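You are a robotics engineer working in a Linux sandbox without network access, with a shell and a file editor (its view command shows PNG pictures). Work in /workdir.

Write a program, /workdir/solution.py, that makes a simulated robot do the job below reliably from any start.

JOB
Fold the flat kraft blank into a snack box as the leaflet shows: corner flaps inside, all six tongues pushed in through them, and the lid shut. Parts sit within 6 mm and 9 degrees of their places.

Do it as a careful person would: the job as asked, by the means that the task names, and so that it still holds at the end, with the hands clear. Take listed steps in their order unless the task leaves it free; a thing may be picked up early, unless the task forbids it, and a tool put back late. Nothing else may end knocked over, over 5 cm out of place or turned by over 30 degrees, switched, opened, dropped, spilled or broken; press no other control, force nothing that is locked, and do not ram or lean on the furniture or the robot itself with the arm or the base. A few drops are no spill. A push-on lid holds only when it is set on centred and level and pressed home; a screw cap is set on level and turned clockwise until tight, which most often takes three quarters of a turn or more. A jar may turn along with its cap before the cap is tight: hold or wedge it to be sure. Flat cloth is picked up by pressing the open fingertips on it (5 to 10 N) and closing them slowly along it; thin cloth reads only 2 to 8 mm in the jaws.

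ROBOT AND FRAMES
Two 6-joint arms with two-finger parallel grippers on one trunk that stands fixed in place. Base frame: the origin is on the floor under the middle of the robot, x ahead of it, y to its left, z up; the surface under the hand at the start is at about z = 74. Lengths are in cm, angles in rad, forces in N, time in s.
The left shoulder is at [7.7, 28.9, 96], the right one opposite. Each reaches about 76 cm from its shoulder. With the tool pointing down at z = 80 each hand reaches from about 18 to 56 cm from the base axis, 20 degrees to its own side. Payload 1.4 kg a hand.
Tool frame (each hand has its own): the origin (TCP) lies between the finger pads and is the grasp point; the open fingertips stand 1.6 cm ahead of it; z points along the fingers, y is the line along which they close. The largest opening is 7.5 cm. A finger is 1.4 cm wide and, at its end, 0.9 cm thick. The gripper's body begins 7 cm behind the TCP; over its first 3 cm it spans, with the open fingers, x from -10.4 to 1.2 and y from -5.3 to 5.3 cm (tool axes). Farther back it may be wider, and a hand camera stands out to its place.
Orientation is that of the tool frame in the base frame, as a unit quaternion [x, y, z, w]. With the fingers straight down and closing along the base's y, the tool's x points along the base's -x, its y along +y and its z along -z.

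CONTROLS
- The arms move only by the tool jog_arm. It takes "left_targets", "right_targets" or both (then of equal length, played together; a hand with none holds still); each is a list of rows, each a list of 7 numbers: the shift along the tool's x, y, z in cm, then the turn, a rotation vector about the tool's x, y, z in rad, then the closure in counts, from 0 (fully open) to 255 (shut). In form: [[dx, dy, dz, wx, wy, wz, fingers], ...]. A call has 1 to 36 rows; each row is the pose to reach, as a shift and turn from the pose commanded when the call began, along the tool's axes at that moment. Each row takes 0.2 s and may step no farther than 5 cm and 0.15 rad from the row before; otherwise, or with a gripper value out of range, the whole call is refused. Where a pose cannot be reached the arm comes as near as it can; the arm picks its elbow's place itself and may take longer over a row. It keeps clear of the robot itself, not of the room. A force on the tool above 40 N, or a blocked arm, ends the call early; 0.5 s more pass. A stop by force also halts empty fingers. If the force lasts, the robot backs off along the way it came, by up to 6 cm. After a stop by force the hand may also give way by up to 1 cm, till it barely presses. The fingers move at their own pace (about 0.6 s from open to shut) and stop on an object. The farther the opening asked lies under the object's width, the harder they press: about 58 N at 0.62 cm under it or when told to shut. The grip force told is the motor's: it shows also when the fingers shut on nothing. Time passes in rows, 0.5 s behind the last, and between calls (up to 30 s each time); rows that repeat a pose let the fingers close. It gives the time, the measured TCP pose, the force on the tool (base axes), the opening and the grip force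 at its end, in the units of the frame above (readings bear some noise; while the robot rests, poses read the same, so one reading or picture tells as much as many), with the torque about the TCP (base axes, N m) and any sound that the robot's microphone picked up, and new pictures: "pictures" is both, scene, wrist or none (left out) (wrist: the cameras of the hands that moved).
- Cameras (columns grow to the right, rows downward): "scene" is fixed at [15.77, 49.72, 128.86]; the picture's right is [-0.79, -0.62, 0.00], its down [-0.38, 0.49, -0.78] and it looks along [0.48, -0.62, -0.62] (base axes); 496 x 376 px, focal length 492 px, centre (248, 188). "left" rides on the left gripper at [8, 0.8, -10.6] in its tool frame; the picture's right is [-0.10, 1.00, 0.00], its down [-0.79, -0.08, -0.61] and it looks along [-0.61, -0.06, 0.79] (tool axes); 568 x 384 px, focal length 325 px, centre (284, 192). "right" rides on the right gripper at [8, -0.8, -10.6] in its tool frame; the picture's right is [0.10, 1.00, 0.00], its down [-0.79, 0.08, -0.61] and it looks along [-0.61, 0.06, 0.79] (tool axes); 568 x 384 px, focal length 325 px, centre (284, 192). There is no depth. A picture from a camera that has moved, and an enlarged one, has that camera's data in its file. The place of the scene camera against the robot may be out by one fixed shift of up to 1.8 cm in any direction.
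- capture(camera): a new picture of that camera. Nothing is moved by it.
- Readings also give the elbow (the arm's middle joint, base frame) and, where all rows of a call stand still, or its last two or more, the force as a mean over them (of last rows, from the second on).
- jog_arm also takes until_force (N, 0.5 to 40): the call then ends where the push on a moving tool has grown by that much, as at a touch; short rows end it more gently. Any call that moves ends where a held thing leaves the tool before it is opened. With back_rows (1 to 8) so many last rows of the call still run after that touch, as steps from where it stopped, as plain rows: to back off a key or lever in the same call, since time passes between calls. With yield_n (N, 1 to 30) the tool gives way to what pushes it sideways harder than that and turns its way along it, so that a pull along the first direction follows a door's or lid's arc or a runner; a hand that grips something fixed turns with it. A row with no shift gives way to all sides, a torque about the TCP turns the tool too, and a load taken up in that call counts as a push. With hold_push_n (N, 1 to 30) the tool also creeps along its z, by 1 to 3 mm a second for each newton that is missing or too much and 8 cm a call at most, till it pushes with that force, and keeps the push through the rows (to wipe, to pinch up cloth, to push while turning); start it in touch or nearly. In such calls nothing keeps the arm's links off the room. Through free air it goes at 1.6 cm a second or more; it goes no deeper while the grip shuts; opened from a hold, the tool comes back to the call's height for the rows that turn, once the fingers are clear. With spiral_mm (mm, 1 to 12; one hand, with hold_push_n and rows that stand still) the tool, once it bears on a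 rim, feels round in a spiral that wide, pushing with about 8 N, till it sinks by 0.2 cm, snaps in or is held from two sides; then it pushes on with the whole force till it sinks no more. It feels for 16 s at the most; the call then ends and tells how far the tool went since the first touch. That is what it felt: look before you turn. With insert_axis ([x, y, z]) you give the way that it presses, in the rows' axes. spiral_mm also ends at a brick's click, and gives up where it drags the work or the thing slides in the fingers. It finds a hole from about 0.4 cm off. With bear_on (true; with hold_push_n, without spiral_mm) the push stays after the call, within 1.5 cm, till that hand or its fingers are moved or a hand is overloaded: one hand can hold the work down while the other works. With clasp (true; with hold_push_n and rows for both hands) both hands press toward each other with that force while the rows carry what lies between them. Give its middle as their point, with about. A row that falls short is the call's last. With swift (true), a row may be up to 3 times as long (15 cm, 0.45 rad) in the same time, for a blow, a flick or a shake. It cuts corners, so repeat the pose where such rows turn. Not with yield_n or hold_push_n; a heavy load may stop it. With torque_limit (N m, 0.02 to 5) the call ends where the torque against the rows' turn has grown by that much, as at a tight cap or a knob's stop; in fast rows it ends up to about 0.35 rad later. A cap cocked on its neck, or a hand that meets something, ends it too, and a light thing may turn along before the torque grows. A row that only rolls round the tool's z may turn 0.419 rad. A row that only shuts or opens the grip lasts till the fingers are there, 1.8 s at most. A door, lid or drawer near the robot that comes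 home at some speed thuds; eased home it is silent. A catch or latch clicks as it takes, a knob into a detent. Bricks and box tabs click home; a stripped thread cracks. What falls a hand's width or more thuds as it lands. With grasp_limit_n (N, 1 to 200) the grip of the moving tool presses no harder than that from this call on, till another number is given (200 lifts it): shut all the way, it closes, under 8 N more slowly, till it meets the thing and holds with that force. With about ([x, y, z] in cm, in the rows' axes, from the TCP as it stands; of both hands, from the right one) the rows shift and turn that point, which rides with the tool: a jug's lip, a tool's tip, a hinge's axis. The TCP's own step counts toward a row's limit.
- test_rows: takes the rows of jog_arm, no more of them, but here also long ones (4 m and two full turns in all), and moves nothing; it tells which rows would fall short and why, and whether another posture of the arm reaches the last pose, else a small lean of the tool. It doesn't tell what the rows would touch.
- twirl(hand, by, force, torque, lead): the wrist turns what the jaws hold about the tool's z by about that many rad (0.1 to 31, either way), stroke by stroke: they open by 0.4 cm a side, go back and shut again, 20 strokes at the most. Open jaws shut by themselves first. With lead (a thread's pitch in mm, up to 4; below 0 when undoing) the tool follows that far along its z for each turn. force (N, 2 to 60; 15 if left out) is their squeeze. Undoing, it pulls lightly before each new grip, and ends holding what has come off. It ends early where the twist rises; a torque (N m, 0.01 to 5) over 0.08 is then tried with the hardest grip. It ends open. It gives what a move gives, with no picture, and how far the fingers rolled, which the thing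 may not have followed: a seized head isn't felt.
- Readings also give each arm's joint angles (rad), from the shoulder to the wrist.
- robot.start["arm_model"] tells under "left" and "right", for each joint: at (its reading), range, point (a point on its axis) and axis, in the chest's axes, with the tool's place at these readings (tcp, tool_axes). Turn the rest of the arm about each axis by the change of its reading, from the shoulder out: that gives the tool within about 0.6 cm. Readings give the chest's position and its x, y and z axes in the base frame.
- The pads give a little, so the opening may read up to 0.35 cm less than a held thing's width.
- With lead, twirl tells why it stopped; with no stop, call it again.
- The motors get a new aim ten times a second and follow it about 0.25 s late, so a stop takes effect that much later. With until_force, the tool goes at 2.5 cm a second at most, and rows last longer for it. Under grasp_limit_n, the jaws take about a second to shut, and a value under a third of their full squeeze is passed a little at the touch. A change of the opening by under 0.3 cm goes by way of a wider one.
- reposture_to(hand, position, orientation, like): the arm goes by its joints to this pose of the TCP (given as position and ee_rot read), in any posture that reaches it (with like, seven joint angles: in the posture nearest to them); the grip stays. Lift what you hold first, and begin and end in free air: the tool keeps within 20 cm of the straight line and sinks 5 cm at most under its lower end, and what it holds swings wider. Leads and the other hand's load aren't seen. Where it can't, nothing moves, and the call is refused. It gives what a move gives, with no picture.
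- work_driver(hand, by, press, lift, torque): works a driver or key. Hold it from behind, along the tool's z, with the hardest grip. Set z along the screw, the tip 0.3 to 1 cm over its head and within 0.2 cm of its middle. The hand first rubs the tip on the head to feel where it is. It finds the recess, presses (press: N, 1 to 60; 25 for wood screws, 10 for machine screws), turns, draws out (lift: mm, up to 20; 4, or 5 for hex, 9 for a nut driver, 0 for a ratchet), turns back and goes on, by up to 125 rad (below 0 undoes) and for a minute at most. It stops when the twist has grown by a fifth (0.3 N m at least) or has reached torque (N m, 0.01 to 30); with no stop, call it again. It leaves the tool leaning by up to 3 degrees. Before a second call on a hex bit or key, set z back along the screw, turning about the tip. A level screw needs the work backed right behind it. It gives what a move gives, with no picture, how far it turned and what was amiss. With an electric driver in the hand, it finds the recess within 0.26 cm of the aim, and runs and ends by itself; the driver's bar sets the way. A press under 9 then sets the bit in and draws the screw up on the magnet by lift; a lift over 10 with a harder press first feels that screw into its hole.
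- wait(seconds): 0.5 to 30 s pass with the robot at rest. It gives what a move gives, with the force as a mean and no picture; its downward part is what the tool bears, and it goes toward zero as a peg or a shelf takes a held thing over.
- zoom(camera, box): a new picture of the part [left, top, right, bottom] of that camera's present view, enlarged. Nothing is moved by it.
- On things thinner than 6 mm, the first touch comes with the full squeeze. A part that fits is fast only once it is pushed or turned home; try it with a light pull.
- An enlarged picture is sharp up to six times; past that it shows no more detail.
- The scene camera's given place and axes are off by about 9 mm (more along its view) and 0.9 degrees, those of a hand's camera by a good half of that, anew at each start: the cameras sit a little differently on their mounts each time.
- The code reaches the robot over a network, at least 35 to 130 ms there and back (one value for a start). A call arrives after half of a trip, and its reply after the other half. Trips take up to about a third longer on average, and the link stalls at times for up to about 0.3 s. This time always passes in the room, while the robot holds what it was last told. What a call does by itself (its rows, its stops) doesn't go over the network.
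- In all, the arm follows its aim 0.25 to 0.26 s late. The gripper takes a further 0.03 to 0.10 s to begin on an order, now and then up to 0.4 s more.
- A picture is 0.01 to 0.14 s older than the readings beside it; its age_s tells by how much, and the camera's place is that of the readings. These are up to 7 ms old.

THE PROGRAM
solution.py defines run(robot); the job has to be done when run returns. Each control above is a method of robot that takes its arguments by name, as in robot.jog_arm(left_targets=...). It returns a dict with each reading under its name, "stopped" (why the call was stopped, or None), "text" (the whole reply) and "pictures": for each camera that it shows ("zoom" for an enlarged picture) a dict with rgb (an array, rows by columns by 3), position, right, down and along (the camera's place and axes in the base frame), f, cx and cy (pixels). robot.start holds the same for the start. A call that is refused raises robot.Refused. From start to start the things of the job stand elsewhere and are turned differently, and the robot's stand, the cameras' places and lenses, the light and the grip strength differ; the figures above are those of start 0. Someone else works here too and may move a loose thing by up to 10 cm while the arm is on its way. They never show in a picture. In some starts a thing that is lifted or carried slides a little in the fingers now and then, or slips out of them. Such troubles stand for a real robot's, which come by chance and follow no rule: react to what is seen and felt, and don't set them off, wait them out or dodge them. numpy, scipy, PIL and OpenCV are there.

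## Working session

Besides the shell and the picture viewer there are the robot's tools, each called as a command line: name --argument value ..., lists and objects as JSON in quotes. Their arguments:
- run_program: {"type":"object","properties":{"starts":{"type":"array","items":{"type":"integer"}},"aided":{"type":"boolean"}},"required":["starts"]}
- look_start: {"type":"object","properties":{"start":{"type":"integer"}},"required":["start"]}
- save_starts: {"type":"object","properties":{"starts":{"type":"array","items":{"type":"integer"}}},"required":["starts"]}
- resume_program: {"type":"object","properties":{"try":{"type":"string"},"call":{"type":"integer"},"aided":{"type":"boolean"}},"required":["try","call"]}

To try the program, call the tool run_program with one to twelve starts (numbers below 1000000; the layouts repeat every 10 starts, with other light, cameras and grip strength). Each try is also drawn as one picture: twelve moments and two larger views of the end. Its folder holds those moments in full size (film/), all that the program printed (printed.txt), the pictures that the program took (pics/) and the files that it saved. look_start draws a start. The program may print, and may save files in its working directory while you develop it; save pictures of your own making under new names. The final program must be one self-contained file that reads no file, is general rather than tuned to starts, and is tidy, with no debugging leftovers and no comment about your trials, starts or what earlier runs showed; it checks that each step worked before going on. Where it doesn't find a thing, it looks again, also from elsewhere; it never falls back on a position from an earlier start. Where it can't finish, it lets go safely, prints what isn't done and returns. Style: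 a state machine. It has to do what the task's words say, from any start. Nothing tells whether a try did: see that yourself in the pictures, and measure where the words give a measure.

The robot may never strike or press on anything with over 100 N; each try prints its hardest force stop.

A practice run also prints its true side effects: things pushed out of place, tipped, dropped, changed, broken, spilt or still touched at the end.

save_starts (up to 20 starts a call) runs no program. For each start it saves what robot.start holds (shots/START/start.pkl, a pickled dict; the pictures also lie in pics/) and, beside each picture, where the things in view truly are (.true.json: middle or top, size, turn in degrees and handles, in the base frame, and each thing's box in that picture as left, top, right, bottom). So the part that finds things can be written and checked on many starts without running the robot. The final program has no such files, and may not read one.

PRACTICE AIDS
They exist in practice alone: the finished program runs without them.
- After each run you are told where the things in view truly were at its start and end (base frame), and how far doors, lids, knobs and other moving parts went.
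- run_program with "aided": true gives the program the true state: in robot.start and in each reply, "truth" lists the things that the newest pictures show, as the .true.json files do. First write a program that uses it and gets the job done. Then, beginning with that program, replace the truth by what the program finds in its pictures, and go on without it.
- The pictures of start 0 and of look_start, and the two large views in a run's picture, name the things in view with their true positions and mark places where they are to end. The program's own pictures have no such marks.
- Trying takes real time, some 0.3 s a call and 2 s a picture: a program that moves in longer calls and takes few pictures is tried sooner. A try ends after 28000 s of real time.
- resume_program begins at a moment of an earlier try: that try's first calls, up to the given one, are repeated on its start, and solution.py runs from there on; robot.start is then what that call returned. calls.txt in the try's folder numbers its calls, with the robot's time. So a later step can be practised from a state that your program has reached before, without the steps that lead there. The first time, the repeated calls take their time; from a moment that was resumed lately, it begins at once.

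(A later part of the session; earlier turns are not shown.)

```bash
cd /workdir; ls; wc -l src/*.py dev/*.py; cat solution.py
```

```text
dev
pics
runs
shots
solution.py
src
start0
    85 src/a_geom.py
   104 src/b_arm.py
   149 src/c_card.py
   255 src/d_vision.py
    41 src/devhook.py
   171 src/e_motion.py
    51 src/f_calib.py
   230 src/g_plan.py
   485 src/h_work.py
   200 src/i_job.py
    19 dev/an_cal.py
    39 dev/an_err.py
    36 dev/an_tip.py
    21 dev/clearlib.py
    40 dev/des.py
    53 dev/devkit.py
     6 dev/dry.py
    43 dev/exp_flap.py
    51 dev/exp_hook.py
    28 dev/exp_latch.py
    49 dev/exp_place.py
    41 dev/exp_side.py
    78 dev/fit0.py
    26 dev/fit_clear.py
    30 dev/fit_clear2.py
    31 dev/gen_clear.py
    35 dev/kin.py
    82 dev/model.py
    14 dev/mont.py
    86 dev/ops.py
     6 dev/re_seen.py
    79 dev/rob.py
     4 dev/seen.py
    16 dev/top.py
    38 dev/viz.py
    62 dev/xp.py
  2784 total
import sys
sys.path.insert(0,'/workdir/dev')
from xp import *
def run(robot):
    t0=time.time()
    fake=isinstance(robot,FakeRobot)
    if fake: robot.start=pickle.load(open('/workdir/shots/4/start.pkl','rb'))
    rig=Rig(robot if fake else Proxy(robot)); DEV.rig=rig; DEV.fake=fake
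    if fake: robot.bind(rig)
    pic=robot.start['pictures']['scene']; scene=View(pic,stated_pose(pic))
    fit=find_blank(scene,60); c=fit.card
    x=c.pose.p[0]+13
    things=np.array([(x+0.4*z,y,TABLE+z) for y in range(-45,46,2) for z in range(0,26,2)],float)
    w=Job(rig,c,things); cal=Calibration(rig.hands,c)
    for h in rig.hands: w.go(h,Pose((28,36*h.model.side,97),DOWN))
    for h in rig.hands:
        for P in w.vantages(h,10):
            w.go(h,P); 
            if fake: print(aer(h.model.side,P.R),P.p); continue
            cal.add_sight(h,rig.view(h))
        w.go(h,Pose((28,36*h.model.side,97),DOWN))
    if fake: return
    w.card=cal.card
    for h in rig.hands: print(h.name,np.degrees(h.model.cal[ZEROS]),h.model.cal[6:9],np.degrees(h.model.cal[9:16]),h.model.cal[16:19],np.degrees(h.model.cal[19:]))
    print('RESULT',len(cal.sights),round(cal.misfit,2),cal.card.pose.p,np.degrees(rotvec(cal.card.pose.R)),boxat(rig),'t',round(time.time()-t0),time.strftime('%H:%M:%S'))
    pickle.dump((cal.card,[(v.rgb,v.f,v.centre,v.pose) for v in cal.views],{}),open('calviews.pkl','wb'))
    keep(w)
```

```bash
cd /workdir; cat src/a_geom.py src/b_arm.py src/c_card.py
```

```text
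from devhook import DEV  # DEV
from copy import copy
from itertools import product

import cv2
import numpy as np
from scipy.ndimage import gaussian_filter1d, maximum_filter
from scipy.sparse.csgraph import dijkstra
from scipy.spatial.transform import Rotation

# ---------------------------------------------------------------- geometry

X, Y, Z = np.eye(3)
TABLE = 74.0


def vec(*parts):
    return np.array(parts, float)


def unit(v):
    v = np.asarray(v, float)
    return v / np.linalg.norm(v)


def skew(v):
    return np.array([[0, -v[2], v[1]], [v[2], 0, -v[0]], [-v[1], v[0], 0.0]])


def rot(v):
    """The rotation matrix of a rotation vector."""
    angle = np.linalg.norm(v)
    if angle < 1e-12:
        return np.eye(3)
    k = skew(np.asarray(v) / angle)
    return np.eye(3) + np.sin(angle) * k + (1 - np.cos(angle)) * k @ k


def rotvec(matrix):
    return Rotation.from_matrix(matrix).as_rotvec()


def turn(axis, degrees):
    return rot(unit(axis) * np.radians(degrees))


class Pose:
    """A rigid frame. `a @ b` chains frames, or carries points out of frame a."""

    def __init__(self, p=(0, 0, 0), R=np.eye(3)):
        self.p, self.R = np.array(p, float), np.array(R, float)

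    def __matmul__(self, other):
        if isinstance(other, Pose):
            return Pose(self.p + self.R @ other.p, self.R @ other.R)
        return np.asarray(other, float) @ self.R.T + self.p

    def inv(self):
        return Pose(-self.R.T @ self.p, self.R.T)

    def shifted(self, by):
        return Pose(self.p + by, self.R)

    def backed(self, distance):
        return self.shifted(-distance * self.R[:, 2])

    def toward(self, other, share):
        return Pose(self.p + share * (other.p - self.p), self.R @ rot(share * rotvec(self.R.T @ other.R)))

    def gap(self, other):
        return np.linalg.norm(other.p - self.p), np.linalg.norm(rotvec(self.R.T @ other.R))


def hinge(point, axis, degrees):
    R = turn(axis, degrees)
    return Pose(point - R @ point, R)


def aim(z, x=None, y=None):
    """Tool axes with the fingers along z, and x or y as near as can be to the one given."""
    z = unit(z)
    if x is None:
        x = np.cross(y, z)
    x = unit(x - z * np.dot(x, z))
    return np.c_[x, np.cross(z, x), z]
from a_geom import *  # DEV

# ---------------------------------------------------------------- arm model

TIP = 1.6  # Hand poses in this program are those of the fingertips, this far ahead of the TCP.
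JOINT_LOW = vec(-2.583, -1.536, 0.035, -1.536, 0.035, -2.059)
JOINT_HIGH = vec(3.019, 2.059, 3.054, 1.536, 3.107, 2.059)
JOINT_SQUARE = vec(0, 0, np.pi / 2, np.pi / 2, np.pi / 2, 0)
UPPER_ARM, FOREARM, FOREARM_RISE, WRIST_DROP = 26.4, 24.5, 6.0, 7.4
WRIST_IN_HAND = vec(-4.4, 0, -16.625 - TIP)
LINK_MASS = vec(0, 1.47, 0.98, 0.47, 0.4, 0.6)
DOWN = np.diag([-1.0, 1, -1])

# What is calibrated: joint zeros, shift and turn of the arm's foot, sag per N m, shift and turn of the camera.
ZEROS, FOOT, SAG, MOUNT = slice(0, 6), slice(6, 12), slice(12, 16), slice(16, 22)
CAL_MEAN = np.r_[np.zeros(12), np.radians([0.05, 0.05, 0.5, 0.3]), np.zeros(6)]
CAL_SPREAD = np.r_[np.radians([1.5, 1.5, 1.5, 3, 3, 3]), 1, 1, 0.7, np.radians([0.6, 0.8, 0.5]),
                   np.radians([0.1, 0.15, 0.3, 0.3]), 0.4, 0.4, 0.7, np.radians([0.7, 0.7, 0.7])]


class ArmModel:
    """Kinematics of one arm, both as its motors read and, after calibration, as it truly is."""

    def __init__(self, side):
        self.side = side
        y = 30.0 * side
        self.points = np.array([[6, y, 91.9], [8, y, 96], [8, y, 122.4],
                                [32.5, y, 128.4], [36.45, y, 121], [32.5, y, 117.5]])
        self.axes = np.array([-side * Z, Y, Y, Y, side * X, side * Z])
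        self.square = Pose((28.1, y, 104.375 - TIP), DOWN)
        self.cal = CAL_MEAN.copy()
        self.mount = Pose()

    def forward(self, q):
        """The hand's pose, and each joint's point and axis."""
        R, t, points, axes = np.eye(3), np.zeros(3), [], []
        for point, axis, angle in zip(self.points, self.axes, q - JOINT_SQUARE):
            points.append(R @ point + t)
            axes.append(R @ axis)
            step = rot(axis * angle)
            R, t = R @ step, t + R @ (point - step @ point)
        return Pose(t, R) @ self.square, np.array(points), np.array(axes)

    def inverse(self, p, R):
        """Joint angles for hand places p and axes R, one or many. They are NaN beyond the arm's length."""
        wrist = p + R @ WRIST_IN_HAND - vec(6, 30 * self.side, 96)
        swing = np.arctan2(wrist[..., 1], wrist[..., 0])
        c, s = np.cos(swing)[..., None], np.sin(swing)[..., None]
        ahead, aside, above = c * R[..., 0, :] + s * R[..., 1, :], c * R[..., 1, :] - s * R[..., 0, :], R[..., 2, :]
        pitch, yaw = np.arctan2(-ahead[..., 2], -above[..., 2]), np.arcsin(np.clip(aside[..., 2], -1, 1))
        lead = np.cos(pitch)[..., None] * ahead - np.sin(pitch)[..., None] * above
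        out = np.hypot(wrist[..., 0], wrist[..., 1]) - 2 + WRIST_DROP * np.sin(pitch)
        up = wrist[..., 2] + WRIST_DROP * np.cos(pitch)
        fore, span = np.hypot(FOREARM, FOREARM_RISE), np.hypot(out, up)
        with np.errstate(invalid="ignore"):
            elbow = np.arccos((UPPER_ARM ** 2 + fore ** 2 - span ** 2) / (2 * UPPER_ARM * fore))
            shoulder = np.arctan2(out, up) - np.arcsin(fore * np.sin(elbow) / span)
        bend = np.pi / 2 - elbow + np.arctan2(FOREARM_RISE, FOREARM)
        roll = np.arctan2(-lead[..., 1], -lead[..., 0])
        return JOINT_SQUARE + np.stack([-self.side * swing, shoulder, bend, pitch - shoulder - bend,
                                        self.side * yaw, self.side * roll], -1)

    def load(self, q):
        """Gravity's torque on joints 2 to 5."""
        pose, points, axes = self.forward(q)
        centres = np.array([points[0], (points[1] + points[2]) / 2, (points[2] + points[3]) / 2,
                            points[4], points[5], pose @ (-4, 0, -10.6)])
        return np.array([-0.0981 * np.cross(LINK_MASS[j:] @ (centres[j:] - points[j]), Z) @ axes[j]
                         for j in range(1, 5)])

    def slack(self, q):
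        return self.cal[ZEROS] + np.r_[0, self.cal[SAG] * (self.load(q) - vec(10.5, 4.8, 0, 0)), 0]

    def foot(self):
        R = rot(self.cal[FOOT][3:])
        return Pose(self.points[0] - R @ self.points[0] + self.cal[FOOT][:3], R)

    def true_pose(self, q):
        return self.foot() @ self.forward(q + self.slack(q))[0]

    def joints_for(self, pose, margin=0.03):
        """The motor angles that truly bring the hand to a pose, or None."""
        pose = self.foot().inv() @ pose
        q = self.inverse(pose.p, pose.R)
        if np.isnan(q).any():
            return None
        q = q - self.slack(q - self.cal[ZEROS])
        return q if np.all(q > JOINT_LOW + margin) and np.all(q < JOINT_HIGH - margin) else None

    def camera_in_hand(self):
        return Pose(self.mount.p + self.cal[MOUNT][:3], rot(self.cal[MOUNT][3:]) @ self.mount.R)

    def camera(self, q):
        return self.true_pose(q) @ self.camera_in_hand()

    def camera_slopes(self, q):
        """How the camera shifts and turns, in base axes, with each calibrated number."""
        hand, points, axes = self.forward(q + self.slack(q))
        eye = hand @ self.camera_in_hand().p
        joints = np.r_[np.cross(axes, eye - points).T, axes.T]
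        none = np.zeros((3, 3))
        foot = np.block([[np.eye(3), -skew(eye - self.points[0])], [none, np.eye(3)]])
        sag = joints[:, 1:5] * (self.load(q) - vec(10.5, 4.8, 0, 0))
        return np.c_[joints, foot, sag, np.block([[hand.R, none], [none, hand.R]])]
from b_arm import *  # DEV

# ---------------------------------------------------------------- the card

# The blank's plan, in cm: the origin is the middle of the floor, x runs to the right wall, y to the lid.
# Each part has its parent, a point of its crease, the way it lies from there and its rectangle.
PARTS = {
    "back": (None, (0, 0), (0, 0), (-6.77, 6.77, 5.7, 12.1)),
    "floor": ("back", (0, 5.7), (0, -1), (-6.9, 6.9, -5.7, 5.7)),
    "front": ("floor", (0, -5.7), (0, -1), (-6.77, 6.77, -12.0, -5.7)),
    "lid": ("back", (0, 12.1), (0, 1), (-7.53, 7.53, 12.1, 23.9)),
    "lip": ("lid", (0, 23.9), (0, 1), (-7.38, 7.38, 23.9, 26.8)),
}
SIDES = {"L": -1, "R": 1}
HOLES, TONGUES = {}, {}


def d_shape(middle, way, width, length):
    """The outline of a hole or tongue, from the middle of its straight side."""
    middle, way, radius = vec(*middle), vec(*way), width / 2
    across = vec(way[1], -way[0]) * radius
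    arc = [middle + way * (length - radius + radius * np.sin(a)) + across * np.cos(a)
           for a in np.linspace(0, np.pi, 9)]
    return np.array([middle + across] + arc + [middle - across])


def add_side(n, s):
    for name, parent, near, far, low, high in (
            ("wall", "floor", 6.9, 13.2, -5.7, 5.7), ("frontflap", "front", 6.77, 12.27, -11.9, -5.85),
            ("backflap", "back", 6.77, 10.17, 5.85, 11.9), ("skirt", "lid", 7.53, 10.43, 12.4, 23.88),
            ("lidflap", "lip", 7.38, 11.0, 24.02, 26.77)):
        PARTS[name + n] = (parent, (s * near, (low + high) / 2), (s, 0), (*sorted((s * near, s * far)), low, high))
    for name, parent, x, y, width, length in (
            ("fronttongue", "wall", 12.37, -3.9, 1.84, 1.71), ("backtongue", "wall", 12.37, 3.9, 1.84, 1.71),
            ("lidtongue", "skirt", 9.86, 21.72, 1.46, 1.35)):
        PARTS[name + n] = (parent + n, (s * x, y), (-s, 0), None)
        TONGUES[name + n] = d_shape((s * x, y), (-s, 0), width, length)
    HOLES["frontflap" + n] = d_shape((s * 8.57, -11.39), (0, 1), 2.1, 2.04)
    HOLES["backflap" + n] = d_shape((s * 8.57, 11.39), (0, -1), 2.1, 2.04)
    HOLES["lidflap" + n] = d_shape((s * 9.54, 26.37), (0, -1), 1.7, 1.65)


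for side_name, side_sign in SIDES.items():
    add_side(side_name, side_sign)
NAMES = list(PARTS)
PANELS = [name for name in NAMES if PARTS[name][3]]
AS_CUT = dict.fromkeys(NAMES, 0.0) | dict.fromkeys(("front", "wallL", "wallR", "skirtL", "skirtR", "lip"), 12.0)


def creases_to(name):
    return [name] + creases_to(PARTS[name][0]) if PARTS[name][0] else []


MOVED_BY = np.array([[crease in creases_to(name) for crease in NAMES] for name in NAMES], float)


class Card:
    """The card's state: the pose of its back wall's plane and the angle of every crease, in degrees."""

    def __init__(self, pose, angles):
        self.pose, self.angles = pose, dict(angles)
        self.frames, self.creases = {"back": pose}, {"back": (pose.p, np.zeros(3))}
        for name in NAMES[1:]:
            parent, point, way, _ = PARTS[name]
            point, axis, frame = vec(*point, 0), vec(way[1], -way[0], 0), self.frames[parent]
            self.frames[name] = frame @ hinge(point, axis, angles[name])
            self.creases[name] = (frame @ point, frame.R @ axis)

    def folded(self, **angles):
        return Card(self.pose, self.angles | angles)

    def moved(self, pose):
        return Card(pose, self.angles)

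    def upright(self):
        """Whether the box stands on its floor, rather than lying on its back wall."""
        return self.pose.R[2, 1] > 0.7

    def at(self, name, point, off=0.0):
        """Where a point of a part is, or a point so far off its inner face."""
        return self.frames[name] @ (*point, off)

    def corners(self, name):
        x0, x1, y0, y1 = PARTS[name][3]
        return self.frames[name] @ [(x0, y0, 0), (x1, y0, 0), (x1, y1, 0), (x0, y1, 0)]

    def hides(self, eye, points, margin=0.12):
        """Which points lie behind a panel, seen from the eye."""
        hidden = np.zeros(len(points), bool)
        for name in PANELS:
            x0, x1, y0, y1 = PARTS[name][3]
            back = self.frames[name].inv()
            start, ends = back @ eye, back @ points
            crossing = (start[2] * ends[:, 2] < 0) & (np.abs(ends[:, 2]) > 0.06)
            share = start[2] / np.where(crossing, start[2] - ends[:, 2], 1)
            x, y = (start[:2] + (ends[:, :2] - start[:2]) * share[:, None]).T
            hidden |= crossing & (x > x0 - margin) & (x < x1 + margin) & (y > y0 - margin) & (y < y1 + margin)
        return hidden

    def edge_points(self):
        """Points along all edges and creases, and the direction of the line at each."""
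        R = np.array([self.frames[name].R for name in NAMES])[EDGE_PART]
        p = np.array([self.frames[name].p for name in NAMES])[EDGE_PART]
        return np.einsum("nij,nj->ni", R, EDGE_POINT) + p, np.einsum("nij,nj->ni", R, EDGE_WAY)

    def free_edges(self):
        """Which edge points show as a step in brightness rather than as a dark groove."""
        bent = np.array([name in TONGUES and self.angles[name] > 12 for name in NAMES])
        return (EDGE_KIND == RIM) | bent[EDGE_OWNER]


RIM, CREASE, SLIT = range(3)


def trace_edges():
    rows = []

    def line(name, a, b, kind, trim=0.0, owner=None):
        a, b = vec(*a, 0), vec(*b, 0)
        length = np.linalg.norm(b - a) - 2 * trim
        count = max(1, round(length / 0.35))
        rows.extend((NAMES.index(name), NAMES.index(owner or name), kind,
                     *(a + unit(b - a) * (trim + (k + 0.5) * length / count)), *unit(b - a)) for k in range(count))

    def on_crease(name, middle, axis):
        _, point, way, _ = PARTS[name]
        return way[axis] != 0 and abs(middle[axis] - point[axis]) < 0.01

    for name in PANELS:
        x0, x1, y0, y1 = PARTS[name][3]
        ring = [(x0, y0), (x1, y0), (x1, y1), (x0, y1), (x0, y0)]
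        for a, b in zip(ring, ring[1:]):
            middle, axis = (vec(*a) + b) / 2, int(a[1] == b[1])
            if on_crease(name, middle, axis):
                line(name, a, b, CREASE, 0.12)
            elif not any(PARTS[child][0] == name and on_crease(child, middle, axis) for child in PANELS):
                line(name, a, b, RIM, 0.12)
    for name, outline in HOLES.items():
        for a, b in zip(outline, np.roll(outline, 1, 0)):
            line(name, a, b, RIM)
    for name, outline in TONGUES.items():
        for a, b in zip(outline, outline[1:]):
            line(name, a, b, SLIT)
            line(PARTS[name][0], b, a, SLIT, owner=name)
    rows = np.array(rows)
    return *rows[:, :3].astype(int).T, rows[:, 3:6], rows[:, 6:]


EDGE_PART, EDGE_OWNER, EDGE_KIND, EDGE_POINT, EDGE_WAY = trace_edges()
```

```bash
cd /workdir; cat src/d_vision.py
```

```text
from c_card import *  # DEV

# ---------------------------------------------------------------- seeing

STILL = (0, 0, 0, 0, 0, 0)
DARK = 80  # The robot is darker than this, and grey where shaded card is brown.


def stated_pose(picture):
    u, _, v = np.linalg.svd(np.c_[picture["right"], picture["down"], picture["along"]])
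    return Pose(picture["position"], u @ v)


class View:
    """A picture and the pose of its camera."""

    def __init__(self, picture, pose):
        self.rgb, self.pose, self.prior = picture["rgb"], pose, pose
        self.f, self.centre = picture["f"], vec(picture["cx"], picture["cy"]) - 0.5
        self.size = vec(*self.rgb.shape[1::-1])
        self.tone = np.log(self.rgb.astype("f4") + 12)
        smooth = cv2.blur(self.rgb, (3, 3)).astype("f4")
        robot = (smooth.max(2) < DARK) & (smooth[..., 0] < 1.35 * smooth[..., 2] + 3)
        self.dark = cv2.dilate(cv2.erode(robot.astype("u1"), np.ones((3, 3))), np.ones((9, 9))) > 0
        self.fields = {}

    def project(self, points):
        """Pixels, and the points in the camera's axes."""
        seen = (points - self.pose.p) @ self.pose.R
        return self.centre + self.f * seen[..., :2] / np.maximum(seen[..., 2:], 1), seen

    def inside(self, pixels, seen, border=3):
        return np.all((pixels > border) & (pixels < self.size - 1 - border), -1) & (seen[..., 2] > 2)

    def lines(self, card):
        """Of the card's edge points that face this camera: number, place, pixel, direction, place in the camera."""
        points, ways = card.edge_points()
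        index = np.flatnonzero(~card.hides(self.pose.p, points))
        pixels, seen = self.project(points[index])
        along = self.project(points[index] + 0.05 * ways[index])[0] - pixels
        return index, points[index], pixels, along / (np.linalg.norm(along, axis=1)[:, None] + 1e-9), seen

    def read(self, image, pixels):
        return cv2.remap(image, pixels[..., 0].astype("f4"), pixels[..., 1].astype("f4"),
                         cv2.INTER_LINEAR, borderMode=cv2.BORDER_REPLICATE)

    def edge_field(self, blur):
        """The direction of the edges at each pixel, as the cosine and sine of twice its angle."""
        if blur not in self.fields:
            smooth = cv2.GaussianBlur(self.tone, (0, 0), 1.2)
            gx, gy = cv2.Sobel(smooth, cv2.CV_32F, 1, 0) / 8, cv2.Sobel(smooth, cv2.CV_32F, 0, 1) / 8
            xx, yy, xy = (gx * gx).sum(2), (gy * gy).sum(2), (gx * gy).sum(2)
            field = np.stack([yy - xx, -2 * xy], -1) / (xx + yy + 2e-4)[..., None]
            field[self.dark] = 0
            self.fields[blur] = cv2.GaussianBlur(field, (0, 0), blur) - cv2.GaussianBlur(field, (0, 0), 5 * blur)
        return self.fields[blur]

    def agreement(self, points, ways, blur, toll):
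        """How well lines through the points lie on edges of the picture. Each point in open view costs a toll."""
        pixels, seen = self.project(points)
        du, dv = np.moveaxis(self.project(points + 0.05 * ways)[0] - pixels, -1, 0)
        u, v = np.moveaxis(np.clip(pixels + 0.5, 0, self.size - 1).astype(int), -1, 0)
        field = self.edge_field(blur)[v, u]
        value = (field[..., 0] * (du * du - dv * dv) + field[..., 1] * 2 * du * dv) / (du * du + dv * dv + 1e-9)
        return ((value - toll) * (self.inside(pixels, seen) & ~self.dark[v, u])).sum(-1)

    def align(self, card, reach=60):
        """Turn and shift the camera so that the card's lines lie roughly on those of the picture."""
        half = reach // 2
        field = cv2.resize(self.edge_field(1.5), None, fx=0.5, fy=0.5, interpolation=cv2.INTER_AREA)
        shape, field = field.shape, np.pad(field, ((half, half), (half, half), (0, 0)))
        _, _, pixels, along, seen = self.lines(card)
        angle, best = np.arctan2(along[:, 1], along[:, 0]), (-np.inf,)
        for roll in np.radians(np.arange(-7.5, 7.6, 1.5)):
            for scale in (0.94, 0.97, 1, 1.03, 1.06):
                moved = (pixels - self.centre) @ rot(Z * roll)[:2, :2].T * scale + self.centre
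                ok = self.inside(moved, seen)
                cells, twice = (moved[ok] / 2).astype(int), 2 * (angle[ok] + roll)
                stencil = np.zeros(shape, "f4")
                np.add.at(stencil, (cells[:, 1], cells[:, 0]), np.c_[np.cos(twice), np.sin(twice)])
                _, score, _, (u, v) = cv2.minMaxLoc(cv2.matchTemplate(field, stencil, cv2.TM_CCORR))
                best = max(best, (score, roll, scale, 2 * (u - half), 2 * (v - half)))
        _, roll, scale, du, dv = best
        self.pose = self.pose @ Pose(R=rot(vec(dv / self.f, -du / self.f, -roll)))
        self.pose = self.prior = self.pose.backed(np.median(seen[:, 2]) * (1 / scale - 1))

    def match(self, card, reach):
        """Look across each line of the card for the picture's edge, within reach pixels."""
        lines = self.lines(card)
        index, points, pixels, along, seen = (item[self.inside(lines[2], lines[4])] for item in lines)
        if not len(index):
            return None
        across, steps = np.c_[-along[:, 1], along[:, 0]], np.arange(-reach - 4, reach + 4.01, 0.5)
        rays = pixels[:, None] + steps[:, None] * across[:, None]
        profile = sum(self.read(self.tone, rays + k * along[:, None]) for k in (-1.5, 0, 1.5)) / 3
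        dark = self.read(self.dark.astype("f4"), rays) > 0.5
        step = 2 * np.linalg.norm(gaussian_filter1d(profile, 1.6, axis=1, order=1), axis=2)
        groove = 12 * gaussian_filter1d(profile.mean(2), 2.4, axis=1, order=2)
        strength = np.where(card.free_edges()[index, None], step, groove)
        before, at, after, steps = strength[:, :-2], strength[:, 1:-1], strength[:, 2:], steps[1:-1]
        peak = (at > before) & (at >= after) & (at > 0.008) & ~dark[:, 1:-1] & (np.abs(steps) <= reach)
        trust = np.where(peak, at / (np.abs(at) + 0.03), 0)
        pick = np.arange(len(index)), (trust * np.exp(-0.85 * (steps / reach) ** 2)).argmax(1)
        bend = np.minimum(before[pick] - 2 * at[pick] + after[pick], -1e-9)
        offset = steps[pick[1]] + 0.5 * np.clip(0.5 * (before[pick] - after[pick]) / bend, -0.5, 0.5)
        slope = np.c_[across, -(across * seen[:, :2]).sum(1) / seen[:, 2]] * self.f / seen[:, 2:]
        return dict(index=index, points=points, slope=slope @ self.pose.R.T, offset=offset, trust=trust[pick],
                    open=~dark[:, dark.shape[1] // 2], scale=self.f / seen[:, 2])


class Fit:
    """Fits the card's pose and creases, and the cameras' poses, to the edges in some views.

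    Each is held to its first value within a spread: cm and degrees for poses, degrees for creases."""

    def __init__(self, card, views, pose_spread, crease_spread, view_spread, reaches=(10, 7, 5, 3, 3, 2)):
        self.prior, self.card, self.views = card, card, [copy(view) for view in views]
        in_radians = vec(1, 1, 1, *np.radians([1, 1, 1]))
        spread = np.r_[vec(*pose_spread) * in_radians, np.radians([crease_spread.get(n, 0) for n in NAMES]),
                       np.tile(vec(*view_spread) * in_radians, len(views))]
        self.weight = 1 / np.maximum(spread, 1e-5) ** 2
        for reach in reaches:
            self.step(reach)
        self.matches = [view.match(self.card, 2) for view in self.views]

    def drift(self):
        def apart(now, then):
            return np.r_[now.p - then.p, rotvec(now.R @ then.R.T)]
        return np.concatenate([apart(self.card.pose, self.prior.pose),
                               np.radians([self.card.angles[n] - self.prior.angles[n] for n in NAMES])]
                              + [apart(view.pose, view.prior) for view in self.views])

    def step(self, reach):
        card, first = self.card, 6 + len(NAMES)
        pivots, axes = (np.array([card.creases[name][k] for name in NAMES]) for k in (0, 1))
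        blocks = [np.zeros((0, len(self.weight) + 3))]
        for k, view in enumerate(self.views):
            found = view.match(card, reach)
            if found is None:
                continue
            slope, points = found["slope"], found["points"]
            rows = np.zeros((len(slope), len(self.weight)))
            rows[:, :6] = np.c_[slope, np.cross(points - card.pose.p, slope)]
            rows[:, 6:first] = ((np.cross(points, slope) @ axes.T - slope @ np.cross(axes, pivots).T)
                                * MOVED_BY[EDGE_PART[found["index"]]])
            rows[:, first + 6 * k:first + 6 * k + 6] = -np.c_[slope, np.cross(points - view.pose.p, slope)]
            noise = np.hypot(max(0.35 * reach, 0.6), 0.025 * found["scale"])
            blocks.append(np.c_[rows, found["offset"], found["trust"], noise])
        table = np.vstack(blocks)
        rows, (offset, trust, noise) = table[:, :-3], table[:, -3:].T
        drift, change = self.drift(), np.zeros(len(self.weight))
        for _ in range(5):
            weight = 0.25 * trust / (noise ** 2 + 2 * (offset - rows @ change) ** 2)
            self.information = rows.T @ (rows * weight[:, None]) + np.diag(self.weight)
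            change = np.linalg.solve(self.information, rows.T @ (weight * offset) - self.weight * drift)
        self.card = Card(Pose(card.pose.p + change[:3], rot(change[3:6]) @ card.pose.R),
                         {n: card.angles[n] + np.degrees(d) for n, d in zip(NAMES, change[6:first])})
        for view, d in zip(self.views, change[first:].reshape(-1, 6)):
            view.pose = Pose(view.pose.p + d[:3], rot(d[3:]) @ view.pose.R)

    def support(self, names=NAMES):
        """How many of the edge points of these parts lie on an edge, and how many are in open view."""
        hits = shown = 0
        for found in filter(None, self.matches):
            mine = np.isin(EDGE_PART[found["index"]], [NAMES.index(name) for name in names]) & found["open"]
            hits += np.sum(mine & (found["trust"] > 0) & (np.abs(found["offset"]) < 0.8 + 0.03 * found["scale"]))
            shown += np.sum(mine)
        return int(hits), int(shown)

    def merit(self):
        hits, shown = self.support()
        return hits - 0.6 * shown

    def share(self, names=NAMES):
        hits, shown = self.support(names)
        return hits / shown if shown else 0.0


def scan_crease(card, name, views):
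    """The card with one crease at the angle that the pictures bear out best."""
    mine = MOVED_BY[EDGE_PART, NAMES.index(name)] > 0

    def score(folded):
        points, ways = (item[mine] for item in folded.edge_points())
        shown = [~folded.hides(view.pose.p, points) for view in views]
        return sum(view.agreement(points[k], ways[k], 1.5, 0.15) for view, k in zip(views, shown))

    return max((card.folded(**{name: angle}) for angle in range(0, 135, 2)), key=score)


def search_table(card, views, reach, swing, count=4):
    """The likeliest places of the card within a reach in cm and a swing in degrees of where it was."""
    points, ways = card.edge_points()
    middle, steps = points.mean(0), np.arange(-reach, reach + 0.1, 0.7)
    shifts = np.stack(np.meshgrid(steps, steps, [0]), -1).reshape(-1, 3)
    shown = [np.flatnonzero(~card.hides(view.pose.p, points))[::4] for view in views]
    turns = [hinge(middle, Z, angle) for angle in np.arange(-swing, swing + 1, 3)]
    scores = np.array([sum(view.agreement(way @ points[k] + shifts[:, None], ways[k] @ way.R.T, 4, 0.03)
                           for view, k in zip(views, shown)) for way in turns])
    peaks = np.argwhere(scores == maximum_filter(scores.reshape(len(turns), len(steps), -1), 5).reshape(scores.shape))
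    peaks = peaks[np.argsort(-scores[tuple(peaks.T)])[:count]]
    return [card.moved(turns[i].shifted(shifts[j]) @ card.pose) for i, j in peaks]


def find_blank(view, swing):
    """The flat blank, anywhere before the robot in a view whose camera is only roughly known."""
    guesses = search_table(Card(Pose((50, -3, TABLE + 0.03)), AS_CUT), [view], 18, swing)
    return max((Fit(guess, [view], (2, 2, 0, 0, 0, 6), {}, (0.7, 0.7, 1, 1, 1, 1)) for guess in guesses), key=Fit.merit)


def mend(fit, refine, doubtful, others=()):
    """Try other angles for the doubtful creases, and for those of the others that the pictures do not bear out."""
    for name in NAMES[1:]:
        hits, shown = fit.support([name])
        if name in doubtful or (name in others and shown >= 10 and hits < 0.8 * shown):
            other = scan_crease(fit.card, name, fit.views)
            if abs(other.angles[name] - fit.card.angles[name]) > 2:
                fit = max(fit, refine(other), key=Fit.merit)
    return fit


def recognise(card, views, doubtful=(), slack=(0.03, 0.1)):
    """Fit the card to some views, starting from how it is expected to be. The cameras have slack in cm and degrees."""
    spread = (0.5, 0.5, 0.1, 2, 2, 3) if card.upright() else (0.5, 0.5, 0.03, 0.3, 0.3, 3)

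    def refine(guess):
        return Fit(guess, views, spread, dict.fromkeys(PANELS[1:], 4), np.repeat(slack, 3))

    best = refine(card)
    if best.share() > 0.6:
        best = mend(best, refine, doubtful, PANELS)
    if best.share() < 0.85:
        guesses = [best] + [refine(guess) for guess in search_table(card, views, 12, 36)]
        best = mend(max(guesses, key=Fit.merit), refine, doubtful, PANELS)
    return best


def gauge_tongue(card, tongue, view):
    """A tongue's angle in an enlarged view of it, or 0 where nothing stands out of its opening."""
    view.align(card)
    view = Fit(card, [view], STILL, {}, (0.3, 0.3, 0.3, 1, 1, 1), (20, 14, 10, 7, 5)).views[0]
    outline = np.pad(TONGUES[tongue], ((0, 0), (0, 1)))
    rim = view.project(card.frames[PARTS[tongue][0]] @ outline)[0]
    view.dark = view.dark | (cv2.polylines(np.zeros(view.dark.shape, "u1"), [rim.astype("i4")], True, 1, 16) > 0)
    view.fields = {}
    ways = np.repeat(np.diff(outline, axis=0), 5, 0)
    points = np.repeat(outline[:-1], 5, 0) + ways * np.resize(np.arange(0.1, 1, 0.2), len(ways))[:, None]
    angles, scores = np.arange(10, 135), []
    for angle in angles:
        folded = card.folded(**{tongue: angle})
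        frame = folded.frames[tongue]
        shown = ~folded.hides(view.pose.p, frame @ points, 0)
        scores.append(view.agreement((frame @ points)[shown], ways[shown] @ frame.R.T, 3, 0.05))
    DEV.note("gauge", tongue, angles[np.argmax(scores)], max(scores))  # DEV
    return angles[np.argmax(scores)] if max(scores) > 4 else 0
```

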